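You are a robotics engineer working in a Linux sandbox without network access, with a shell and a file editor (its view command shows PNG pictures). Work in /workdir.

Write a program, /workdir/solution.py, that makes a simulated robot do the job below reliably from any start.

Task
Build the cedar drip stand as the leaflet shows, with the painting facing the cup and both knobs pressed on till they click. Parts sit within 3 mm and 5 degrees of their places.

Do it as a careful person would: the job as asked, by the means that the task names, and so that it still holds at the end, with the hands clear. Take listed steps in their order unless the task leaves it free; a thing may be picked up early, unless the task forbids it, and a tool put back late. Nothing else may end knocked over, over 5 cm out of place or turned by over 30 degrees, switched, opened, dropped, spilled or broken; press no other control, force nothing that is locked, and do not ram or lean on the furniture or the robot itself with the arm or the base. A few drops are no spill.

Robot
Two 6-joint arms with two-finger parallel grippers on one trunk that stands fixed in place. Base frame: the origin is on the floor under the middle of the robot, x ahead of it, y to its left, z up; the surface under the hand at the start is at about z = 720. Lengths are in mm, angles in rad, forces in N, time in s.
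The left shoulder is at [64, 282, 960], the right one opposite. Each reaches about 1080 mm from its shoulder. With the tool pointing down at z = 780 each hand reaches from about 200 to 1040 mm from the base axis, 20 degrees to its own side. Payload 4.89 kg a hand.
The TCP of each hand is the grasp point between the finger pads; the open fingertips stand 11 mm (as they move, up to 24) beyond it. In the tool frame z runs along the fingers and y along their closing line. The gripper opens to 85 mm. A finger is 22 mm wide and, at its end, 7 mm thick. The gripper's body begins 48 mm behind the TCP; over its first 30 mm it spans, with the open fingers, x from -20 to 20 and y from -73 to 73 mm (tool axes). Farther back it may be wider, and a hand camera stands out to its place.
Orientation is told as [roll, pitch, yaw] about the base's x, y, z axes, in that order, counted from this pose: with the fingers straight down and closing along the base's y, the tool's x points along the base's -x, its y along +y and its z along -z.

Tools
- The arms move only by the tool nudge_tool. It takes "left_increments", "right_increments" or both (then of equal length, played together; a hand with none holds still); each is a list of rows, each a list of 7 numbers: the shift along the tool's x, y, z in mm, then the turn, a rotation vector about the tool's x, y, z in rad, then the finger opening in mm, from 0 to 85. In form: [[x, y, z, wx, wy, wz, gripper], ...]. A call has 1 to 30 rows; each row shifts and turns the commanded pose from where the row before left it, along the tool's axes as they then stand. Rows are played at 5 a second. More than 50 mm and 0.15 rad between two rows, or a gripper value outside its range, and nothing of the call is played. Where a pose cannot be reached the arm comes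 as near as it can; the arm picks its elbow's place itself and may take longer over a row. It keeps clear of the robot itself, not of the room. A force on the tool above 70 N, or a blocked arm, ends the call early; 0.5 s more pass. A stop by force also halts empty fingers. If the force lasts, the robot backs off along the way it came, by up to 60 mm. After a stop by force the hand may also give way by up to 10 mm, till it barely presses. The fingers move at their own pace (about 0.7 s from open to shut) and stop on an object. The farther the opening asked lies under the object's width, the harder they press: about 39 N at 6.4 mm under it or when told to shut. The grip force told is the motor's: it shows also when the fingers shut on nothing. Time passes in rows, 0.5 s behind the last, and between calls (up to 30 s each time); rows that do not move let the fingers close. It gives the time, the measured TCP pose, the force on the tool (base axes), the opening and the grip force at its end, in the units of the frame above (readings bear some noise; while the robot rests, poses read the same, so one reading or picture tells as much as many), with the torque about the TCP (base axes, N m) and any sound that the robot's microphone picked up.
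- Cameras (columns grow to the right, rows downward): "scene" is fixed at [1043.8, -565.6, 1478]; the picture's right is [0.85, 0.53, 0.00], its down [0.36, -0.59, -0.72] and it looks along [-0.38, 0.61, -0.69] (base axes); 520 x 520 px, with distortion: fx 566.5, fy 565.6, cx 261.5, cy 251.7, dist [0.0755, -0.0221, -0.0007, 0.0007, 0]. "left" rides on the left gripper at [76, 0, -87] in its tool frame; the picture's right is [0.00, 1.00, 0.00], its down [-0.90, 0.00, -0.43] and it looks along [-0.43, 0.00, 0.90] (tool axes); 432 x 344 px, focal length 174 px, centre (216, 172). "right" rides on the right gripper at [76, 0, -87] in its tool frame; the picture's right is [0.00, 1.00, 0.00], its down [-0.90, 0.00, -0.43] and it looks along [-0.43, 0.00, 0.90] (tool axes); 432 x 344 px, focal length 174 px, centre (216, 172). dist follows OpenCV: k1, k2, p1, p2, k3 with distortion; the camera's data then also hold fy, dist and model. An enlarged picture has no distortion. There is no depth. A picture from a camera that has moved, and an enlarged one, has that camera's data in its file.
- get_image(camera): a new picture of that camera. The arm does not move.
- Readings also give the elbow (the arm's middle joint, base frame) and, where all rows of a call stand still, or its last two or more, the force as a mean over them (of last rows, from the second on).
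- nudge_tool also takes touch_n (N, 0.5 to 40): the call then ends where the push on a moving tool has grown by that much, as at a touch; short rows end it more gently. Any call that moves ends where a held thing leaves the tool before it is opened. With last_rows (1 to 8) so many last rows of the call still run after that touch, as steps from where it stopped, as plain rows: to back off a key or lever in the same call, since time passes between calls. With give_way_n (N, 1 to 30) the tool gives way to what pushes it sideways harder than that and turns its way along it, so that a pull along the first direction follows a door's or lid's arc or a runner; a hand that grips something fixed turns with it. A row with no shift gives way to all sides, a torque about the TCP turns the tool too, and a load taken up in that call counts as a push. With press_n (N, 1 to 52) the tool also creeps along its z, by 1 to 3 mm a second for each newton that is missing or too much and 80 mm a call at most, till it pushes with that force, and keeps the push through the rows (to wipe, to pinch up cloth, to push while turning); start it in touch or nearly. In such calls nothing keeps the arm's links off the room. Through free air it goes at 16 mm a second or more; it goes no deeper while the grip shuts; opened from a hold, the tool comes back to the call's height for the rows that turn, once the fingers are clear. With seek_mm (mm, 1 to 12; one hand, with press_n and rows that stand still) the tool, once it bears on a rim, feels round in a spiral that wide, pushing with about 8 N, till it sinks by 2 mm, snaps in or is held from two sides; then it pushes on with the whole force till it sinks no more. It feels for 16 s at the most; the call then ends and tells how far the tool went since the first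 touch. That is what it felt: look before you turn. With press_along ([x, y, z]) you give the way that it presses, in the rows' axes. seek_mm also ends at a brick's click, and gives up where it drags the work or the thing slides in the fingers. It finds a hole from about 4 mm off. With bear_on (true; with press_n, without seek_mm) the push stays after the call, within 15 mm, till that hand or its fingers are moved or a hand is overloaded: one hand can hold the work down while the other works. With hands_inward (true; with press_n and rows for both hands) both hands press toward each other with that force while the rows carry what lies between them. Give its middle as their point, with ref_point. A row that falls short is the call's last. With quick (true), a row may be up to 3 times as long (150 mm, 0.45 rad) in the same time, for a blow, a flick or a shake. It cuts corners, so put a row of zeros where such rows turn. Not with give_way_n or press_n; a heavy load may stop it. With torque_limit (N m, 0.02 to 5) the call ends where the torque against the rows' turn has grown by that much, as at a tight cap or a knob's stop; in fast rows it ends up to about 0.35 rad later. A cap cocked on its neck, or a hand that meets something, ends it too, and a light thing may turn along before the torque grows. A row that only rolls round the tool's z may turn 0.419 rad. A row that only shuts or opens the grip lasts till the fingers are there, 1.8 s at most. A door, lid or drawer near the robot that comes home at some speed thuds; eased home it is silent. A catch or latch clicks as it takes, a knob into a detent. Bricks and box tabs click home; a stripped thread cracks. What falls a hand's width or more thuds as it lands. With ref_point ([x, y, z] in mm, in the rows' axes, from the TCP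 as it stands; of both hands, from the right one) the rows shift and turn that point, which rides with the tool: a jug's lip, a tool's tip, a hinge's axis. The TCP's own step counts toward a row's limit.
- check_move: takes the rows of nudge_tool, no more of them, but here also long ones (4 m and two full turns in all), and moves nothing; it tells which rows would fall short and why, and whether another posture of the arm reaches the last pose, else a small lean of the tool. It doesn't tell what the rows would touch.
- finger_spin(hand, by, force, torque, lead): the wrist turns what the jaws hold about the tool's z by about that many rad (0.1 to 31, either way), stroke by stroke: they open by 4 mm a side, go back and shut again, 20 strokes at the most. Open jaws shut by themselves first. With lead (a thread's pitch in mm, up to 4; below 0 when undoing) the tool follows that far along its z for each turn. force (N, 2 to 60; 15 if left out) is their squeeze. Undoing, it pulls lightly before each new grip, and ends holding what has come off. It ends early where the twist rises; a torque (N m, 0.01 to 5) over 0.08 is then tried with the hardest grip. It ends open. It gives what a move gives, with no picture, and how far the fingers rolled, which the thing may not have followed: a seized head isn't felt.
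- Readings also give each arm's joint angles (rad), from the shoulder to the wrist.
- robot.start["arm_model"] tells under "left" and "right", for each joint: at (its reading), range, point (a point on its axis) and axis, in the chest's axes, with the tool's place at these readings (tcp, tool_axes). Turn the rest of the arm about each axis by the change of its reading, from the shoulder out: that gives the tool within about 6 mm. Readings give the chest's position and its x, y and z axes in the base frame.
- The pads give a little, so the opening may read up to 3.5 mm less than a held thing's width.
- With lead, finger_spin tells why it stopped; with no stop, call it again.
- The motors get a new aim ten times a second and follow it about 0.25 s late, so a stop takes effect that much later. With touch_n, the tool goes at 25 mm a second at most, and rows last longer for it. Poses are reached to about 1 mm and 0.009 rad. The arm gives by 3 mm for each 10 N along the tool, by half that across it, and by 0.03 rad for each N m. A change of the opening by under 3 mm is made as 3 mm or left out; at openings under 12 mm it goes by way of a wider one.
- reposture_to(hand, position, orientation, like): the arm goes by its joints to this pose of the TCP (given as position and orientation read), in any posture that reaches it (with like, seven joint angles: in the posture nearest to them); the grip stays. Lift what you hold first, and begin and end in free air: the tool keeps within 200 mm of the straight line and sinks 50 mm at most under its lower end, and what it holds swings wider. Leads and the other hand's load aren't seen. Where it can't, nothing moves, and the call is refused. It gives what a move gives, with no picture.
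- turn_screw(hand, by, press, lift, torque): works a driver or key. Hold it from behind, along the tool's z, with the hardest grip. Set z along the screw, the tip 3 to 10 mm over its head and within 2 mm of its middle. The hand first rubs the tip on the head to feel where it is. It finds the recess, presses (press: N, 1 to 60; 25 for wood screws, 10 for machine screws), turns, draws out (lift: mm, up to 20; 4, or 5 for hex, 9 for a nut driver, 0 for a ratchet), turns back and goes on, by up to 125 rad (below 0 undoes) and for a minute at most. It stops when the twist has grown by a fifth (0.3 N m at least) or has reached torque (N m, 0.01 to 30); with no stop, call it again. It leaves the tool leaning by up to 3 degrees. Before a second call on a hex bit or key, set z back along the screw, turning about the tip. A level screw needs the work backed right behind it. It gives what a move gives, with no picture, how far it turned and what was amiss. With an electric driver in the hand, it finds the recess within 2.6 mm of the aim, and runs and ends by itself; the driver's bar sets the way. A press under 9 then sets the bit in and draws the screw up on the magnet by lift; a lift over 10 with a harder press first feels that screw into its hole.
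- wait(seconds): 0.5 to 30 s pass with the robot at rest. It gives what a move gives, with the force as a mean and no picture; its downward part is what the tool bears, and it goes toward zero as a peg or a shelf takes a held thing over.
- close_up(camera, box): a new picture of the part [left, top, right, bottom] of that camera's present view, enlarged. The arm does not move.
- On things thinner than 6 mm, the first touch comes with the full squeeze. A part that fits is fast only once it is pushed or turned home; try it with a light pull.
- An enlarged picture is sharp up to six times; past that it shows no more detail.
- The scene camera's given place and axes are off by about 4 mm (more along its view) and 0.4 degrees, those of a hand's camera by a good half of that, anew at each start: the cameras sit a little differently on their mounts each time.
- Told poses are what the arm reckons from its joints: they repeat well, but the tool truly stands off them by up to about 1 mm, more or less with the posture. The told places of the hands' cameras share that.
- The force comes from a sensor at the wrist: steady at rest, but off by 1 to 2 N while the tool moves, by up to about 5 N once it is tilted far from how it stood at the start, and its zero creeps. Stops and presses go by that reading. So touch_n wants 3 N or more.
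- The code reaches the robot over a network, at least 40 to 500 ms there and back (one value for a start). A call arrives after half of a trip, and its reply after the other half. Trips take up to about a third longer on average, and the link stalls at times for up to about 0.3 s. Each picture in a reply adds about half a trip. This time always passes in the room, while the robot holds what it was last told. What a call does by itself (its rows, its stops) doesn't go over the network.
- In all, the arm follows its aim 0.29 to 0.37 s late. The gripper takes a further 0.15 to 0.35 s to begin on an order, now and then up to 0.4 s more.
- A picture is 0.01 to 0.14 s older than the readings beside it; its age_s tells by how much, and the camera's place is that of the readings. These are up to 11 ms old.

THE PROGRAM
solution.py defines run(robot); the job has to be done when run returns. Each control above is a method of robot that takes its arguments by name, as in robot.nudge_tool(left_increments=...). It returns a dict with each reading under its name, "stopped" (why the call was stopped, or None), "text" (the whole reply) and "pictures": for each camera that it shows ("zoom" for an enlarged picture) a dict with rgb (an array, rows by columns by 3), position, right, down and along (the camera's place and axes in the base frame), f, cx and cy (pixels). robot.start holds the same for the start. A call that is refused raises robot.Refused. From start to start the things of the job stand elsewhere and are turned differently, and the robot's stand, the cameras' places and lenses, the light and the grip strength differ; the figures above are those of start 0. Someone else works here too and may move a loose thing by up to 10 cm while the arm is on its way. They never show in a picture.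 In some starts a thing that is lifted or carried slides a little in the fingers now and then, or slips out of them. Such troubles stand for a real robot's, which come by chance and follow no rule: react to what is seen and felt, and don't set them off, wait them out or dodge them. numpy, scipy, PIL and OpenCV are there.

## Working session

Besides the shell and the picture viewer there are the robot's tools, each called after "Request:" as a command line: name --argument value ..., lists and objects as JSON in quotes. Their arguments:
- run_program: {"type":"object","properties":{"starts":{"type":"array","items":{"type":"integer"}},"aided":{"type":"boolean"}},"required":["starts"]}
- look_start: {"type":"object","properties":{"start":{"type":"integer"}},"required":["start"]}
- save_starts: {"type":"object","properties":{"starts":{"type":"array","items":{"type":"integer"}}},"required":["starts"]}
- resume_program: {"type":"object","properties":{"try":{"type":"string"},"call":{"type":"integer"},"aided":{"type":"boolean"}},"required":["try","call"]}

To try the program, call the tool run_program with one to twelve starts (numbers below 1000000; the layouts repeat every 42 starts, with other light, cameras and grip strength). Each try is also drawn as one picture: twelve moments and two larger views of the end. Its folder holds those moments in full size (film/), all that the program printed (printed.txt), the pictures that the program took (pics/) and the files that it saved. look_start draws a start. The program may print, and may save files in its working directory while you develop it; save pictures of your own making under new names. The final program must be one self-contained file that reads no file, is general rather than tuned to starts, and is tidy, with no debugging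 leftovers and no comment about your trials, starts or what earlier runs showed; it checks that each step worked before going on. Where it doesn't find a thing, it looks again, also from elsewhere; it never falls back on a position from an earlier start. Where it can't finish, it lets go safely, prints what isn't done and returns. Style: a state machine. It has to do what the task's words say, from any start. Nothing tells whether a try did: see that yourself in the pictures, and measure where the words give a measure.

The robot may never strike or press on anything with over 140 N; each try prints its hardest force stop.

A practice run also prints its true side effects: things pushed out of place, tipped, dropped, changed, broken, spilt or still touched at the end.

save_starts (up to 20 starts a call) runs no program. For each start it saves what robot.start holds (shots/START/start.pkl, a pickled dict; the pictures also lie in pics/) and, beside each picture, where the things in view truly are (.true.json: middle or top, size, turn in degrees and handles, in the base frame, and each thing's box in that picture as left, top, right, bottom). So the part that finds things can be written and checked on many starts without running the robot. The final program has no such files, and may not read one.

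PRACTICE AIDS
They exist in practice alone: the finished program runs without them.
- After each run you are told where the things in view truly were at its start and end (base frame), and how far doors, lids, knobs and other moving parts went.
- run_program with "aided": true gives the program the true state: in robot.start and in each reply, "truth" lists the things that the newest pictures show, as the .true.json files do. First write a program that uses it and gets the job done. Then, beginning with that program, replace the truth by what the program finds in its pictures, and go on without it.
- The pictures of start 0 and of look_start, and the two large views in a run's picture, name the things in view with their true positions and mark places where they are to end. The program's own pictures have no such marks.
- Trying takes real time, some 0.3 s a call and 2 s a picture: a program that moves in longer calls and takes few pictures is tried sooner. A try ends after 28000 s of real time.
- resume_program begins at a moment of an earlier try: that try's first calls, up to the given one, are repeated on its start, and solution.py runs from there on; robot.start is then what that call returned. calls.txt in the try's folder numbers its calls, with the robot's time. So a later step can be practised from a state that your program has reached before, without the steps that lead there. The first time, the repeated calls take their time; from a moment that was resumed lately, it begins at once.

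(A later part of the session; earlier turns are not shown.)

Request:
run_program --starts '[1,2,3,6,7,9,11,13,17,19]'

```text
start 1: the program ran to its end; ended at 36 s after 23 calls; force stops 0; side effects: none; picture: runs/007_start1/film.png
truly, at the start (base frame, mm): cedar stand base middle [719.0, 74.0, 732.0], turned 105.0 degrees; grooved post middle [714.0, -245.0, 756.0], turned 91.0 degrees; grooved post middle [713.0, -182.0, 756.0], turned 91.0 degrees; painted panel middle [641.0, -94.0, 788.0], turned -179.0 degrees; little blue cup middle [580.0, 465.0, 753.0], turned -83.0 degrees; cedar top board middle [765.0, 327.0, 747.0], turned 91.0 degrees; new coffee sock middle [605.0, 286.0, 786.0], turned -179.0 degrees; dark knob middle [738.0, -107.0, 740.0], turned -163.0 degrees; dark knob middle [852.0, 52.0, 732.0], turned -17.0 degrees; sock board middle [695.0, 326.0, 769.0], turned 91.0 degrees; post board middle [702.0, -164.0, 735.0], turned 91.0 degrees; drip stand leaflet middle [447.0, 78.0, 853.0], turned 91.0 degrees
truly, at the end (base frame, mm): cedar stand base middle [719.0, 74.0, 732.0], turned 105.0 degrees; grooved post middle [714.0, -245.0, 756.0], turned 91.0 degrees; grooved post middle [713.0, -182.0, 756.0], turned 91.0 degrees; painted panel middle [641.0, -94.0, 788.0], turned -179.0 degrees; little blue cup middle [580.0, 465.0, 753.0], turned -83.0 degrees; cedar top board middle [765.0, 327.0, 747.0], turned 91.0 degrees; new coffee sock middle [605.0, 286.0, 786.0], turned -179.0 degrees; dark knob middle [738.0, -107.0, 740.0], turned -163.0 degrees; dark knob middle [852.0, 52.0, 732.0], turned -17.0 degrees; white collecting cup middle [385.0, -395.0, 745.0], turned 90.0 degrees; sock board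 middle [695.0, 326.0, 769.0], turned 91.0 degrees
left True [0.2 1.8 2.2]
right True [-0.5  0.3  3. ]

start 2: the program ran to its end; ended at 32 s after 23 calls; force stops 0; side effects: none; picture: runs/007_start2/film.png
truly, at the start (base frame, mm): cedar stand base middle [842.0, -116.0, 732.0], turned 161.0 degrees; grooved post middle [787.0, -445.0, 756.0], turned 89.0 degrees; grooved post middle [788.0, -382.0, 756.0], turned 89.0 degrees; painted panel middle [718.0, -292.0, 788.0], turned 179.0 degrees; little blue cup middle [707.0, 300.0, 749.0], turned 175.0 degrees; cedar top board middle [852.0, 127.0, 747.0], turned 89.0 degrees; new coffee sock middle [692.0, 89.0, 786.0], turned 179.0 degrees; dark knob middle [833.0, -293.0, 744.0], turned 89.0 degrees; dark knob middle [1008.0, -265.0, 732.0], turned 37.0 degrees; drip stand leaflet middle [529.0, -115.0, 853.0], turned 89.0 degrees; sock board middle [783.0, 127.0, 769.0], turned 89.0 degrees; post board middle [778.0, -363.0, 735.0], turned 89.0 degrees; white collecting cup middle [485.0, -595.0, 745.0], turned 90.0 degrees
truly, at the end (base frame, mm): cedar stand base middle [842.0, -116.0, 732.0], turned 161.0 degrees; grooved post middle [787.0, -445.0, 756.0], turned 89.0 degrees; grooved post middle [788.0, -382.0, 756.0], turned 89.0 degrees; painted panel middle [718.0, -292.0, 788.0], turned 179.0 degrees; little blue cup middle [707.0, 300.0, 749.0], turned 175.0 degrees; cedar top board middle [852.0, 127.0, 747.0], turned 89.0 degrees; new coffee sock middle [692.0, 89.0, 786.0], turned 179.0 degrees; dark knob middle [833.0, -293.0, 744.0], turned 89.0 degrees; dark knob middle [1008.0, -265.0, 732.0], turned 37.0 degrees; white collecting cup middle [485.0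, -595.0, 745.0], turned 90.0 degrees
truly, parts that move: corn mill crank turns from 0 (shut) to 360 (open) degrees: -0 at the start, -0 to -0 on the way, -0 at the end
left True [-1.6  1.2  0.5]
right True [-0.4  0.9 -3.2]

start 3: the program ran to its end; ended at 33 s after 23 calls; force stops 0; side effects: none; picture: runs/007_start3/film.png
truly, at the start (base frame, mm): cedar stand base middle [847.0, 25.0, 732.0], turned 71.0 degrees; grooved post middle [787.0, -306.0, 756.0], turned 90.0 degrees; grooved post middle [788.0, -243.0, 756.0], turned 90.0 degrees; painted panel middle [718.0, -153.0, 788.0], turned 180.0 degrees; little blue cup middle [549.0, 435.0, 749.0], turned -11.0 degrees; cedar top board middle [851.0, 266.0, 747.0], turned 90.0 degrees; new coffee sock middle [690.0, 228.0, 786.0], turned 180.0 degrees; dark knob middle [815.0, -133.0, 740.0], turned -53.0 degrees; dark knob middle [1018.0, -196.0, 732.0], turned -31.0 degrees; sock board middle [781.0, 266.0, 769.0], turned 90.0 degrees; post board middle [778.0, -224.0, 735.0], turned 90.0 degrees; white collecting cup middle [485.0, -445.0, 745.0], turned 90.0 degrees; drip stand leaflet middle [528.0, 23.0, 853.0], turned 90.0 degrees
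truly, at the end (base frame, mm): cedar stand base middle [847.0, 25.0, 732.0], turned 71.0 degrees; grooved post middle [787.0, -306.0, 756.0], turned 90.0 degrees; grooved post middle [788.0, -243.0, 756.0], turned 90.0 degrees; painted panel middle [718.0, -153.0, 788.0], turned 180.0 degrees; little blue cup middle [549.0, 435.0, 749.0], turned -11.0 degrees; cedar top board middle [851.0, 266.0, 747.0], turned 90.0 degrees; new coffee sock middle [690.0, 228.0, 786.0], turned 180.0 degrees; dark knob middle [815.0, -133.0, 740.0], turned -53.0 degrees; dark knob middle [1018.0, -196.0, 732.0], turned -31.0 degrees; white collecting cup middle [485.0, -445.0, 745.0], turned 90.0 degrees
left True [ 2.7 -0.8  0. ]
right True [1.2 1.5 4.8]

start 6: the program ran to its end; ended at 36 s after 23 calls; force stops 0; side effects: none; picture: runs/007_start6/film.png
truly, at the start (base frame, mm): cedar stand base middle [856.0, 29.0, 732.0], turned 90.0 degrees; grooved post middle [794.0, -301.0, 756.0], turned 88.0 degrees; grooved post middle [796.0, -238.0, 756.0], turned 88.0 degrees; painted panel middle [728.0, -147.0, 788.0], turned 178.0 degrees; little blue cup middle [726.0, 504.0, 749.0], turned -127.0 degrees; cedar top board middle [870.0, 269.0, 747.0], turned 88.0 degrees; new coffee sock middle [709.0, 234.0, 786.0], turned 178.0 degrees; dark knob middle [845.0, -161.0, 740.0], turned 8.0 degrees; dark knob middle [680.0, -77.0, 732.0], turned 77.0 degrees; sock board middle [800.0, 271.0, 769.0], turned 88.0 degrees; drip stand leaflet middle [542.0, 33.0, 853.0], turned 88.0 degrees; post board middle [786.0, -219.0, 735.0], turned 88.0 degrees
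truly, at the end (base frame, mm): cedar stand base middle [856.0, 29.0, 732.0], turned 90.0 degrees; grooved post middle [794.0, -301.0, 756.0], turned 88.0 degrees; grooved post middle [796.0, -238.0, 756.0], turned 88.0 degrees; painted panel middle [728.0, -147.0, 788.0], turned 178.0 degrees; little blue cup middle [726.0, 504.0, 749.0], turned -127.0 degrees; cedar top board middle [870.0, 269.0, 747.0], turned 88.0 degrees; new coffee sock middle [709.0, 234.0, 786.0], turned 178.0 degrees; dark knob middle [845.0, -161.0, 740.0], turned 8.0 degrees; dark knob middle [680.0, -77.0, 732.0], turned 77.0 degrees; white collecting cup middle [485.0, -445.0, 745.0], turned 90.0 degrees
left True [-1.3  2.1  3.8]
right True [ 1.4 -0.4  3.9]

start 7: the program ran to its end; ended at 43 s after 23 calls; force stops 0; side effects: none; picture: runs/007_start7/film.png
truly, at the start (base frame, mm): cedar stand base middle [855.0, -55.0, 732.0], turned 163.0 degrees; grooved post middle [846.0, -392.0, 756.0], turned 90.0 degrees; grooved post middle [846.0, -329.0, 756.0], turned 90.0 degrees; painted panel middle [775.0, -240.0, 788.0], turned 180.0 degrees; little blue cup middle [783.0, 317.0, 754.0], turned -172.0 degrees; cedar top board middle [905.0, 180.0, 747.0], turned 90.0 degrees; new coffee sock middle [745.0, 141.0, 786.0], turned -180.0 degrees; dark knob middle [890.0, -240.0, 744.0], turned 90.0 degrees; dark knob middle [1037.0, -278.0, 732.0], turned -22.0 degrees; drip stand leaflet middle [584.0, -65.0, 853.0], turned 90.0 degrees; sock board middle [835.0, 180.0, 769.0], turned 90.0 degrees; white collecting cup middle [535.0, -545.0, 745.0], turned 90.0 degrees; post board middle [835.0, -310.0, 735.0], turned 90.0 degrees
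truly, at the end (base frame, mm): cedar stand base middle [855.0, -55.0, 732.0], turned 163.0 degrees; grooved post middle [846.0, -392.0, 756.0], turned 90.0 degrees; grooved post middle [846.0, -329.0, 756.0], turned 90.0 degrees; painted panel middle [775.0, -240.0, 788.0], turned 180.0 degrees; little blue cup middle [783.0, 317.0, 754.0], turned -172.0 degrees; cedar top board middle [905.0, 180.0, 747.0], turned 90.0 degrees; new coffee sock middle [745.0, 141.0, 786.0], turned -180.0 degrees; dark knob middle [890.0, -240.0, 744.0], turned 90.0 degrees; dark knob middle [1037.0, -278.0, 732.0], turned -22.0 degrees; white collecting cup middle [535.0, -545.0, 745.0], turned 90.0 degrees
truly, parts that move: corn mill crank turns from 0 (shut) to 360 (open) degrees: -0 at the start, -0 to -0 on the way, -0 at the end
left True [2.3 3.6 3.4]
right True [-0.3  1.2 -1.5]

start 9: the program ran to its end; ended at 36 s after 23 calls; force stops 0; side effects: none; picture: runs/007_start9/film.png
truly, at the start (base frame, mm): cedar stand base middle [772.0, 26.0, 732.0], turned 72.0 degrees; grooved post middle [785.0, -295.0, 756.0], turned 89.0 degrees; grooved post middle [786.0, -232.0, 756.0], turned 89.0 degrees; painted panel middle [718.0, -142.0, 788.0], turned 179.0 degrees; little blue cup middle [719.0, 396.0, 757.0], turned -162.0 degrees; cedar top board middle [854.0, 276.0, 747.0], turned 89.0 degrees; new coffee sock middle [694.0, 239.0, 786.0], turned 179.0 degrees; dark knob middle [846.0, -184.0, 740.0], turned -130.0 degrees; dark knob middle [849.0, -386.0, 732.0], turned -18.0 degrees; sock board middle [784.0, 277.0, 769.0], turned 89.0 degrees; white collecting cup middle [485.0, -445.0, 745.0], turned 90.0 degrees; drip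 stand leaflet middle [529.0, 36.0, 853.0], turned 89.0 degrees; post board middle [776.0, -213.0, 735.0], turned 89.0 degrees
truly, at the end (base frame, mm): cedar stand base middle [772.0, 26.0, 732.0], turned 72.0 degrees; grooved post middle [785.0, -295.0, 756.0], turned 89.0 degrees; grooved post middle [786.0, -232.0, 756.0], turned 89.0 degrees; painted panel middle [718.0, -142.0, 788.0], turned 179.0 degrees; little blue cup middle [719.0, 396.0, 757.0], turned -162.0 degrees; cedar top board middle [854.0, 276.0, 747.0], turned 89.0 degrees; new coffee sock middle [694.0, 239.0, 786.0], turned 179.0 degrees; dark knob middle [846.0, -184.0, 740.0], turned -130.0 degrees; dark knob middle [849.0, -386.0, 732.0], turned -18.0 degrees; white collecting cup middle [485.0, -445.0, 745.0], turned 90.0 degrees
left True [-0.2 -0.4  4.9]
right True [-0.5  0.  -1.6]

start 11: the program ran to its end; ended at 32 s after 23 calls; force stops 0; side effects: none; picture: runs/007_start11/film.png
truly, at the start (base frame, mm): cedar stand base middle [790.0, 36.0, 732.0], turned 90.0 degrees; grooved post middle [779.0, -299.0, 756.0], turned 92.0 degrees; grooved post middle [777.0, -236.0, 756.0], turned 92.0 degrees; painted panel middle [703.0, -150.0, 788.0], turned -178.0 degrees; little blue cup middle [539.0, 467.0, 749.0], turned 173.0 degrees; cedar top board middle [816.0, 275.0, 747.0], turned 92.0 degrees; new coffee sock middle [657.0, 229.0, 786.0], turned -178.0 degrees; dark knob middle [790.0, -167.0, 740.0], turned -113.0 degrees; dark knob middle [838.0, -82.0, 733.0], turned 53.0 degrees; sock board middle [746.0, 272.0, 769.0], turned 92.0 degrees; drip stand leaflet middle [505.0, 17.0, 853.0], turned 92.0 degrees; post board middle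 [766.0, -218.0, 735.0], turned 92.0 degrees; white collecting cup middle [435.0, -445.0, 745.0], turned 90.0 degrees
truly, at the end (base frame, mm): cedar stand base middle [790.0, 36.0, 732.0], turned 90.0 degrees; grooved post middle [779.0, -299.0, 756.0], turned 92.0 degrees; grooved post middle [777.0, -236.0, 756.0], turned 92.0 degrees; painted panel middle [703.0, -150.0, 788.0], turned -178.0 degrees; little blue cup middle [539.0, 467.0, 749.0], turned 173.0 degrees; cedar top board middle [816.0, 275.0, 747.0], turned 92.0 degrees; new coffee sock middle [657.0, 229.0, 786.0], turned -178.0 degrees; dark knob middle [790.0, -167.0, 740.0], turned -113.0 degrees; dark knob middle [838.0, -82.0, 733.0], turned 53.0 degrees; white collecting cup middle [435.0, -445.0, 745.0], turned 90.0 degrees
truly, parts that move: corn mill crank turns from 0 (shut) to 360 (open) degrees: -0 at the start, -0 to -0 on the way, -0 at the end
left True [-0.4 -0.8  1.5]
right True [1.8 0.8 2. ]

start 13: the program ran to its end; ended at 36 s after 23 calls; force stops 0; side effects: none; picture: runs/007_start13/film.png
truly, at the start (base frame, mm): cedar stand base middle [747.0, -113.0, 732.0], turned -9.0 degrees; grooved post middle [699.0, -444.0, 756.0], turned 91.0 degrees; grooved post middle [698.0, -381.0, 756.0], turned 91.0 degrees; painted panel middle [625.0, -293.0, 788.0], turned -179.0 degrees; little blue cup middle [556.0, 240.0, 757.0], turned -173.0 degrees; cedar top board middle [746.0, 130.0, 747.0], turned 91.0 degrees; new coffee sock middle [587.0, 87.0, 786.0], turned -179.0 degrees; dark knob middle [756.0, -262.0, 740.0], turned -84.0 degrees; dark knob middle [630.0, -192.0, 732.0], turned -109.0 degrees; post board middle [687.0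, -362.0, 735.0], turned 91.0 degrees; sock board middle [676.0, 128.0, 769.0], turned 91.0 degrees; drip stand leaflet middle [430.0, -123.0, 853.0], turned 91.0 degrees
truly, at the end (base frame, mm): cedar stand base middle [747.0, -113.0, 732.0], turned -9.0 degrees; grooved post middle [699.0, -444.0, 756.0], turned 91.0 degrees; grooved post middle [698.0, -381.0, 756.0], turned 91.0 degrees; painted panel middle [625.0, -293.0, 788.0], turned -179.0 degrees; little blue cup middle [556.0, 240.0, 757.0], turned -173.0 degrees; cedar top board middle [746.0, 130.0, 747.0], turned 91.0 degrees; new coffee sock middle [587.0, 87.0, 786.0], turned -179.0 degrees; dark knob middle [756.0, -262.0, 740.0], turned -84.0 degrees; dark knob middle [630.0, -192.0, 732.0], turned -109.0 degrees; white collecting cup middle [385.0, -595.0, 745.0], turned 90.0 degrees; post board middle [687.0, -362.0, 735.0], turned 91.0 degrees; corn mill crank middle [890.0, 579.0, 905.0], turned to -0.0 degrees (shut 0.0, open 360.0)
truly, parts that move: corn mill crank turns from 0 (shut) to 360 (open) degrees: -0 at the start, -0 to -0 on the way, -0 at the end
left True [ 1.2 -1.4  1.3]
right True [-1.9 -0.2  4.4]

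start 17: the program ran to its end; ended at 30 s after 23 calls; force stops 0; side effects: none; picture: runs/007_start17/film.png
truly, at the start (base frame, mm): cedar stand base middle [681.0, -124.0, 732.0], turned 79.0 degrees; grooved post middle [699.0, -450.0, 756.0], turned 90.0 degrees; grooved post middle [700.0, -387.0, 756.0], turned 90.0 degrees; painted panel middle [630.0, -298.0, 788.0], turned 180.0 degrees; little blue cup middle [620.0, 314.0, 749.0], turned 21.0 degrees; cedar top board middle [763.0, 121.0, 747.0], turned 90.0 degrees; new coffee sock middle [603.0, 84.0, 786.0], turned 180.0 degrees; dark knob middle [755.0, -266.0, 740.0], turned 110.0 degrees; dark knob middle [580.0, -614.0, 732.0], turned 13.0 degrees; sock board middle [693.0, 122.0, 769.0], turned 90.0 degrees; post board middle [689.0, -368.0, 735.0], turned 90.0 degrees; drip stand leaflet middle [440.0, -121.0, 853.0], turned 90.0 degrees; white collecting cup middle [385.0, -595.0, 745.0], turned 90.0 degrees
truly, at the end (base frame, mm): cedar stand base middle [681.0, -124.0, 732.0], turned 79.0 degrees; grooved post middle [699.0, -450.0, 756.0], turned 90.0 degrees; grooved post middle [700.0, -387.0, 756.0], turned 90.0 degrees; painted panel middle [630.0, -298.0, 788.0], turned 180.0 degrees; little blue cup middle [620.0, 314.0, 749.0], turned 21.0 degrees; cedar top board middle [763.0, 121.0, 747.0], turned 90.0 degrees; new coffee sock middle [603.0, 84.0, 786.0], turned 180.0 degrees; dark knob middle [755.0, -266.0, 740.0], turned 110.0 degrees; dark knob middle [580.0, -614.0, 732.0], turned 13.0 degrees; white collecting cup middle [385.0, -595.0, 745.0], turned 90.0 degrees; post board middle [689.0, -368.0, 735.0], turned 90.0 degrees; corn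 mill crank middle [890.0, 579.0, 905.0], turned to -0.0 degrees (shut 0.0, open 360.0)
truly, parts that move: corn mill crank turns from 0 (shut) to 360 (open) degrees: -0 at the start, -0 to -0 on the way, -0 at the end
left True [ 2.7 -3.8  2.3]
right True [0.5 2.5 7.2]

start 19: the program ran to its end; ended at 35 s after 23 calls; force stops 0; side effects: none; picture: runs/007_start19/film.png
truly, at the start (base frame, mm): cedar stand base middle [720.0, -104.0, 732.0], turned -180.0 degrees; grooved post middle [746.0, -442.0, 756.0], turned 90.0 degrees; grooved post middle [746.0, -379.0, 756.0], turned 90.0 degrees; painted panel middle [675.0, -290.0, 788.0], turned 180.0 degrees; little blue cup middle [510.0, 171.0, 749.0], turned 99.0 degrees; cedar top board middle [805.0, 130.0, 747.0], turned 90.0 degrees; new coffee sock middle [645.0, 91.0, 786.0], turned -180.0 degrees; dark knob middle [718.0, -257.0, 740.0], turned 18.0 degrees; dark knob middle [780.0, -197.0, 736.0], turned 93.0 degrees; sock board middle [735.0, 130.0, 769.0], turned 90.0 degrees; post board middle [735.0, -360.0, 735.0], turned 90.0 degrees; drip stand leaflet middle [484.0, -115.0, 853.0], turned 90.0 degrees; white collecting cup middle [435.0, -595.0, 745.0], turned 90.0 degrees
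truly, at the end (base frame, mm): cedar stand base middle [720.0, -104.0, 732.0], turned -180.0 degrees; grooved post middle [746.0, -442.0, 756.0], turned 90.0 degrees; grooved post middle [746.0, -379.0, 756.0], turned 90.0 degrees; painted panel middle [675.0, -290.0, 788.0], turned 180.0 degrees; little blue cup middle [510.0, 171.0, 749.0], turned 99.0 degrees; cedar top board middle [805.0, 130.0, 747.0], turned 90.0 degrees; new coffee sock middle [645.0, 91.0, 786.0], turned -180.0 degrees; dark knob middle [718.0, -257.0, 740.0], turned 18.0 degrees; dark knob middle [780.0, -197.0, 735.0], turned 93.0 degrees; white collecting cup middle [435.0, -595.0, 745.0], turned 90.0 degrees; post board middle [735.0, -360.0, 735.0], turned 90.0 degrees
truly, parts that move: corn mill crank turns from 0 (shut) to 360 (open) degrees: -0 at the start, -0 to -0 on the way, -0 at the end
left True [-2.3  0.2 -3.6]
right True [-0.4  0.9 -1. ]
```

```bash
cd /workdir && ls && wc -l src/*.py && cat src/10_geometry.py src/20_shapes.py
```

```text
build.sh
dev
mont.py
pics
runs
shots
solution.py
src
start0
tab.py
  186 src/10_geometry.py
  229 src/20_shapes.py
  190 src/30_vision.py
  237 src/40_arm.py
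  842 total
"""Builds the cedar drip stand: base, posts, panel, cup, top board, knobs, sock.

Every part is found by fitting its shape to the edges in the pictures. Grasps and
paths are picked with a model of the arms and of what stands on the table. A state
machine takes the leaflet's steps in order and checks each one before the next.
Poses are 4x4 matrices in the robot's base frame; lengths are in mm.
"""
import itertools

import cv2
import numpy as np
from scipy import ndimage
from scipy.spatial.transform import Rotation

EX, EY, EZ = np.eye(3)
DOWN = np.diag([-1.0, 1.0, -1.0])
HANDS = ("left", "right")
rad = np.radians


class Setback(Exception):
    """A step did not go as it should; the state machine decides what follows."""


# ---------------------------------------------------------------- poses

def vec(*values):
    return np.array(values, float)


def unit(v):
    return v / np.maximum(np.linalg.norm(v, axis=-1, keepdims=True), 1e-9)


def turn(rotvec):
    return cv2.Rodrigues(np.asarray(rotvec, float))[0]


def turn_of(R):
    return Rotation.from_matrix(R).as_rotvec()


def about(axis, degrees):
    return turn(axis * rad(degrees))


def pose(R=None, p=(0, 0, 0)):
    T = np.eye(4)
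    if R is not None:
        T[:3, :3] = R
    T[:3, 3] = p
    return T


def at(x, y, z, yaw=0.0):
    return pose(about(EZ, yaw), (x, y, z))


def inv(T):
    return pose(T[:3, :3].T, -T[:3, :3].T @ T[:3, 3])


def apply(T, points):
    return np.asarray(points, float) @ T[:3, :3].T + T[:3, 3]


def shifted(T, by):
    return pose(T[:3, :3], T[:3, 3] + by)


def raised(T, height):
    return shifted(T, EZ * height)


def backed(T, distance):
    return shifted(T, -T[:3, 2] * distance)


def frame(z, y):
    """The rotation with this z axis whose y axis is nearest to the given one."""
    z = unit(np.asarray(z, float))
    x = unit(np.cross(y, z))
    return np.column_stack([x, np.cross(z, x), z])


def blend(A, B, share):
    R = A[:3, :3] @ turn(share * turn_of(A[:3, :3].T @ B[:3, :3]))
    return pose(R, A[:3, 3] + share * (B[:3, 3] - A[:3, 3]))


def gap(A, B):
    """Distance in mm and angle in degrees between two poses."""
    angle = np.linalg.norm(turn_of(A[:3, :3].T @ B[:3, :3]))
    return np.linalg.norm(A[:3, 3] - B[:3, 3]), np.degrees(angle)


def yaw_of(T):
    return np.degrees(np.arctan2(T[1, 0], T[0, 0]))


def tilt_of(T):
    return np.degrees(np.arccos(np.clip(T[2, 2], -1, 1)))


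def wrap(degrees):
    return (degrees + 180.0) % 360.0 - 180.0


class Solids:
    """Boxes with rounded edges; a cylinder is a box that is rounded all round."""

    def __init__(self, poses=(), halves=(), radii=()):
        self.poses = np.array(poses, float).reshape(-1, 4, 4)
        self.halves = np.array(halves, float).reshape(-1, 3)
        self.radii = np.array(radii, float).reshape(-1)

    @staticmethod
    def box(x, y, z, T=np.eye(4), radius=0.0):
        low, high = np.array([x, y, z], float).T
        return Solids([T @ pose(p=(low + high) / 2)], [abs(high - low) / 2], [radius])

    @staticmethod
    def cylinder(radius, z, T=np.eye(4)):
        return Solids.box((-radius, radius), (-radius, radius), z, T, radius)

    def __add__(self, other):
        return Solids(np.concatenate([self.poses, other.poses]),
                      np.concatenate([self.halves, other.halves]),
                      np.concatenate([self.radii, other.radii]))

    def placed(self, T):
        return Solids(T @ self.poses, self.halves, self.radii)

    def local(self, points):
        offsets = np.einsum("bi,bij->bj", self.poses[:, :3, 3], self.poses[:, :3, :3])
        return points @ self.poses[:, :3, :3] - offsets[:, None]

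    def distance(self, points):
        """Signed distance from each point to the nearest solid."""
        if not len(self.radii):
            return np.full(len(points), 1e3)
        d = abs(self.local(points)) - self.halves[:, None]
        r = self.radii[:, None]
        u, v, w = d[..., 0] + r, d[..., 1] + r, d[..., 2]
        side = np.hypot(np.maximum(u, 0), np.maximum(v, 0)) + np.minimum(np.maximum(u, v), 0) - r
        outside = np.hypot(np.maximum(side, 0), np.maximum(w, 0))
        return (outside + np.minimum(np.maximum(side, w), 0)).min(0)

    def hide(self, eye, points, grow=0.0):
        """Which of the points the solids hide from the eye."""
        if not len(self.radii) or not len(points):
            return np.zeros(len(points), bool)
        start = self.local(eye[None])
        way = self.local(points) - start
        way[abs(way) < 1e-6] = 1e-6
        half = np.maximum(self.halves + grow, 0.05)[:, None]
        a, b = (-half - start) / way, (half - start) / way
        enter, leave = np.minimum(a, b).max(2), np.maximum(a, b).min(2)
        round_ = self.radii > 0
        if round_.any():
            s, w = start[round_, :, :2], way[round_, :, :2]
            ww, sw = (w * w).sum(2), (s * w).sum(2)
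            room = sw * sw - ww * ((s * s).sum(2) - half[round_, :, 0] ** 2)
            root = np.sqrt(np.maximum(room, 0))
            enter[round_] = np.maximum(enter[round_], (-sw - root) / ww)
            leave[round_] = np.minimum(leave[round_], (-sw + root) / ww)
        return ((enter < leave) & (enter < 1) & (leave > 0)).any(0)


def balls(solids, size):
    """Balls (x, y, z, radius) of about this radius that line the solids."""
    found = []
    for T, half, radius in zip(solids.poses, solids.halves, solids.radii):
        r = min(size, half.min())
        ticks = [np.linspace(r - h, h - r, int(np.ceil(2 * (h - r) / (1.6 * size))) + 1) for h in half]
        grid = np.array(list(itertools.product(*ticks)))
        grid = grid[(abs(grid) > half - r - 1e-6).any(1)]
        if radius:
            spread = np.maximum(np.hypot(grid[:, 0], grid[:, 1]), 1e-6)
            grid[:, :2] *= (abs(grid[:, :2]).max(1) / spread)[:, None]
        found.append(np.column_stack([apply(T, grid), np.full(len(grid), r)]))
    return np.concatenate(found)


def moved_balls(T, B):
    return np.column_stack([apply(T, B[:, :3]), B[:, 3]])


# ---------------------------------------------------------------- shapes

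class Shape:
    """A thing's edges, for the pictures, and its solids, for occlusion and clearance.

    An edge sample holds a point, its tangent, the normal of the face that it borders
    and the direction from the edge into that face.
    """

    def __init__(self, material, step):
        self.material, self.step = material, step
        self.samples = np.zeros((0, 4, 3))
        self.lathes = []
        self.solids = Solids()
        self.screens = Solids()

    def add(self, points, tangents, normals, inwards):
        parts = np.broadcast_arrays(points, tangents, normals, inwards)
        self.samples = np.concatenate([self.samples, np.stack(parts, 1)])

    def line(self, a, b, normal, inward, step=None):
        a, b = np.asarray(a, float), np.asarray(b, float)
        n = max(2, int(np.linalg.norm(b - a) / (step or self.step)))
        self.add(a + np.outer((np.arange(n) + 0.7) / (n + 0.4), b - a), unit(b - a), normal, inward)

    def face(self, corners, normal, hole=False, step=None, end_step=None):
        corners = np.asarray(corners, float)
        for a, b in zip(corners, np.roll(corners, -1, 0)):
            inward = unit(np.cross(normal, b - a))
            if (inward @ (corners.mean(0) - a) < 0) != hole:
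                inward = -inward
            self.line(a, b, normal, inward, end_step if end_step and a[2] == b[2] else step)

    def rectangle(self, x, y, z, normal=EZ, **options):
        corners = [(x[0], y[0], z), (x[1], y[0], z), (x[1], y[1], z), (x[0], y[1], z)]
        self.face(corners, normal, **options)

    def block(self, x, y, z, bevel=0.0, without=(), solid=True, **options):
        """A box; `without` names faces to leave out, as (axis, side)."""
        spans = np.array([x, y, z], float) + vec(bevel, -bevel)
        for axis, side in itertools.product(range(3), range(2)):
            if (axis, side) not in without:
                corners = np.full((4, 3), spans[axis, side])
                corners[:, (axis + 1) % 3] = spans[(axis + 1) % 3, [0, 1, 1, 0]]
                corners[:, (axis + 2) % 3] = spans[(axis + 2) % 3, [0, 0, 1, 1]]
                self.face(corners, np.eye(3)[axis] * (2 * side - 1), **options)
        if solid:
            self.solid(Solids.box(x, y, z))

    def circle(self, radius, z, normal, inward, T=np.eye(4), step=None):
        """A circle about T's z axis; normal and inward are given as (radial, axial)."""
        n = max(12, int(2 * np.pi * radius / (step or self.step)))
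        angles = np.arange(n) * 2 * np.pi / n
        out = np.column_stack([np.cos(angles), np.sin(angles), np.zeros(n)]) @ T[:3, :3].T
        axis = T[:3, 2]
        self.add(T[:3, 3] + radius * out + z * axis, np.cross(axis, out),
                 unit(normal[0] * out + normal[1] * axis), unit(inward[0] * out + inward[1] * axis))

    def lathe(self, profile, T=np.eye(4), step=None):
        """A turned surface, from (radius, z) points that run upward; it shows its contour."""
        profile = np.asarray(profile, float)
        rows = []
        for a, b in zip(profile, profile[1:]):
            n = max(1, int(round(np.linalg.norm(b - a) / (step or self.step))))
            along = unit(b - a)
            rows += [[*(a + (b - a) * (i + 0.5) / n), along[1], -along[0]] for i in range(n)]
        self.lathes.append((T, np.array(rows)))

    def solid(self, solids, screen=True):
        self.solids += solids
        if screen:
            self.screens += solids

    def contours(self, eye):
        found = []
        for T, rows in self.lathes:
            e = apply(inv(T), eye)
            r, z, nr, nz = rows.T
            cosine = (nr * r + nz * (z - e[2])) / (nr * np.hypot(e[0], e[1]) + 1e-9)
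            keep = abs(cosine) < 0.98
            for side in (1, -1):
                angle = np.arctan2(e[1], e[0]) + side * np.arccos(cosine[keep])
                out = np.column_stack([np.cos(angle), np.sin(angle), 0 * angle])
                points = out * r[keep, None] + np.outer(z[keep], EZ)
                normals = out * nr[keep, None] + np.outer(nz[keep], EZ)
                sight = unit(e - points)
                rest = np.stack([np.cross(sight, normals), sight, -normals], 1) @ T[:3, :3].T
                found.append(np.concatenate([apply(T, points)[:, None], rest], 1))
        return found

    def outline(self, eye):
        """The edge samples that can be seen from the eye, given in the shape's own frame."""
        samples = np.concatenate([self.samples] + self.contours(eye))
        samples = samples[(unit(eye - samples[:, 0]) * samples[:, 2]).sum(1) > 0.07]
        return samples[~self.screens.hide(eye, samples[:, 0] + 0.3 * samples[:, 3], -0.8)]


POST_X, POST_Y, CUP_Y = 62.0, 20.0, -24.0
BASE_HEIGHT, RING_HEIGHT, RING_RADIUS = 20.0, 4.0, 31.0
POST_LENGTH, TENON_LENGTH, PIN_LENGTH = 160.0, 18.5, 27.0
TOP_THICKNESS, SOCK_HOLE_RADIUS = 14.0, 33.0
PANEL_HEIGHT, CUP_HEIGHT, KNOB_HEIGHT, SOCK_DEPTH = 120.0, 58.0, 32.0, 78.0
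TRAY_HEIGHT, RAIL_HEIGHT, HOLDER_HEIGHT = 8.0, 8.0, 90.0
HANDLE = pose(frame(-EY, EZ), (0, 0, 7))
SHEET = pose(about(EY, -27.0))


def make_base():
    """Origin in the middle of the top face; the mortises lie toward +y, the back."""
    s = Shape("cedar", 4.0)
    s.block((-85, 85), (-70, 70), (-BASE_HEIGHT, 0), without=[(2, 0)])
    for x in (-POST_X, POST_X):
        s.rectangle((x - 7.4, x + 7.4), (POST_Y - 12.4, POST_Y + 12.4), 0, hole=True, step=1.5)
    ring = at(0, CUP_Y, 0)
    s.circle(RING_RADIUS, RING_HEIGHT, (0, 1), (-1, 0), ring)
    s.circle(RING_RADIUS - 4.4, RING_HEIGHT, (0, 1), (1, 0), ring)
    s.solid(Solids.cylinder(RING_RADIUS, (0, RING_HEIGHT), ring), screen=False)
    return s


def make_post():
    """Origin in the middle of the lower shoulder, z up to the pin, the groove toward +x."""
    s = Shape("cedar", 5.0)
    body, tip = (0, POST_LENGTH), POST_LENGTH + PIN_LENGTH
    s.block((-12, 6), (-20, 20), body, bevel=0.3, end_step=1.5, without=[(0, 1)])
    s.block((6, 12), (-20, -4), body, bevel=0.3, end_step=1.5, without=[(0, 0)])
    s.block((6, 12), (4, 20), body, bevel=0.3, end_step=1.5, without=[(0, 0)])
    s.block((-7, 7), (-12, 12), (1.7 - TENON_LENGTH, 0), step=1.2, without=[(2, 1), (2, 0)], solid=False)
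    s.rectangle((-5.3, 5.3), (-10.3, 10.3), -TENON_LENGTH, -EZ, step=1.5)
    s.solid(Solids.box((-7, 7), (-12, 12), (-TENON_LENGTH, 0)))
    s.lathe([(5, POST_LENGTH), (5, tip - 1.7)], step=1.2)
    s.circle(3.3, tip, (0, 1), (-1, 0), step=1.2)
    s.circle(5, tip - 1.7, (1, 1), (-1, 1), step=1.2)
    s.solid(Solids.cylinder(5, (POST_LENGTH, tip)))
    return s


def make_panel():
    """Origin in the middle of the lower edge; the painting with its border faces -y."""
    s = Shape("any", 3.0)
    s.block((-55, 55), (-3, 3), (0, PANEL_HEIGHT), bevel=0.15)
    for inset in (3.8, 5.3):
        x, low, high = 55 - inset, inset, PANEL_HEIGHT - inset
        s.face([(-x, -3, low), (x, -3, low), (x, -3, high), (-x, -3, high)], -EY, step=6.0)
    return s


def make_cup():
    """Origin in the middle of the foot."""
    s = Shape("any", 2.0)
    s.lathe([(24.9, 3.5), (27.6, CUP_HEIGHT - 2)])
    s.circle(28.4, CUP_HEIGHT, (0.5, 1), (-1, 0))
    s.circle(25.1, CUP_HEIGHT, (0, 1), (1, 0))
    s.circle(24.7, 2.3, (1, -0.05), (0, 1))
    s.solid(Solids.cylinder(26, (0, CUP_HEIGHT / 2)) + Solids.cylinder(28, (CUP_HEIGHT / 2, CUP_HEIGHT)), False)
    return s


def make_top():
    """Origin in the middle of the underside; the pin holes lie toward +y."""
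    s = Shape("cedar", 4.0)
    z, r = (0, TOP_THICKNESS), SOCK_HOLE_RADIUS
    s.block((-85, 85), (-70, 70), z, solid=False)
    for level, up in zip(z, (-1, 1)):
        s.circle(r - 0.1, level, (0, up), (1, 0), at(0, CUP_Y, 0), 3.0)
        for x in (-POST_X, POST_X):
            s.circle(5.2, level, (0, up), (1, 0), at(x, POST_Y, 0), 1.0)
    s.solid(Solids.box((-85, -r), (-70, 70), z) + Solids.box((r, 85), (-70, 70), z)
            + Solids.box((-r, r), (CUP_Y + r, 70), z) + Solids.box((-r, r), (-70, CUP_Y - r), z))
    return s


def make_knob():
    """Origin in the mouth of the bore, z toward the ball."""
    s = Shape("dark", 1.0)
    angles = rad(np.arange(-25, 90, 5.0))
    s.lathe([(10.9, 0), (10.9, 14)])
    s.lathe(np.column_stack([11.5 * np.cos(angles), 20.5 + 11.5 * np.sin(angles)]))
    s.circle(10.9, 0, (1, 0), (0, 1))
    s.circle(10.9, 0, (0, -1), (-1, 0))
    s.circle(4.9, 0, (0, -1), (1, 0))
    s.circle(10.9, 14, (1, 0), (0, -1), step=1.5)
    s.solid(Solids.cylinder(12, (0, KNOB_HEIGHT)), screen=False)
    s.screens += Solids.cylinder(11, (0, 25))
    return s


def make_sock():
    """Origin under the middle of the ring, the handle toward -y."""
    s = Shape("any", 2.0)
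    s.circle(28, 4.2, (0, 1), (1, 0))
    s.circle(37.9, 3.2, (1, 1), (-1, 0))
    s.lathe([(7, 50), (7, 85)], HANDLE, 0.8)
    s.circle(6, 88.3, (1, 0), (0, -1), HANDLE, 1.0)
    s.solid(Solids.cylinder(38, (0, 6)) + Solids.cylinder(7, (46, 88), HANDLE)
            + Solids.cylinder(30, (-30, 0)) + Solids.cylinder(23, (-SOCK_DEPTH, -30)), screen=False)
    return s


def make_tray():
    """Origin in the middle of the top face; the lip is at the -x end."""
    s = Shape("grey", 8.0)
    s.block((-155, 155), (-120, 120), (-TRAY_HEIGHT, 0), without=[(2, 0), (0, 0)])
    s.block((-155, -147), (-120, 120), (0, 22), without=[(2, 0)])
    return s


def make_leaflet():
    """Origin in the middle of the sheet's foot; it faces +x and leans back on its prop."""
    s = Shape("any", 8.0)
    s.face(apply(SHEET, [(0, -210, 0), (0, 210, 0), (0, 210, 297), (0, -210, 297)]), SHEET[:3, 0])
    s.solid(Solids.box((-4, 0), (-210, 210), (0, 297), SHEET))
    s.solid(Solids.box((-195, -70), (-210, 210), (0, 130)), screen=False)
    return s


def make_bowl():
    """The white collecting cup, which is only to be kept clear of."""
    s = Shape("any", 4.0)
    s.circle(50, 50, (0, 1), (-1, 0))
    s.solid(Solids.cylinder(52, (0, 50)))
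    return s


BASE, POST, PANEL, CUP = make_base(), make_post(), make_panel(), make_cup()
TOP, KNOB, SOCK = make_top(), make_knob(), make_sock()
TRAY, LEAFLET, BOWL = make_tray(), make_leaflet(), make_bowl()
```

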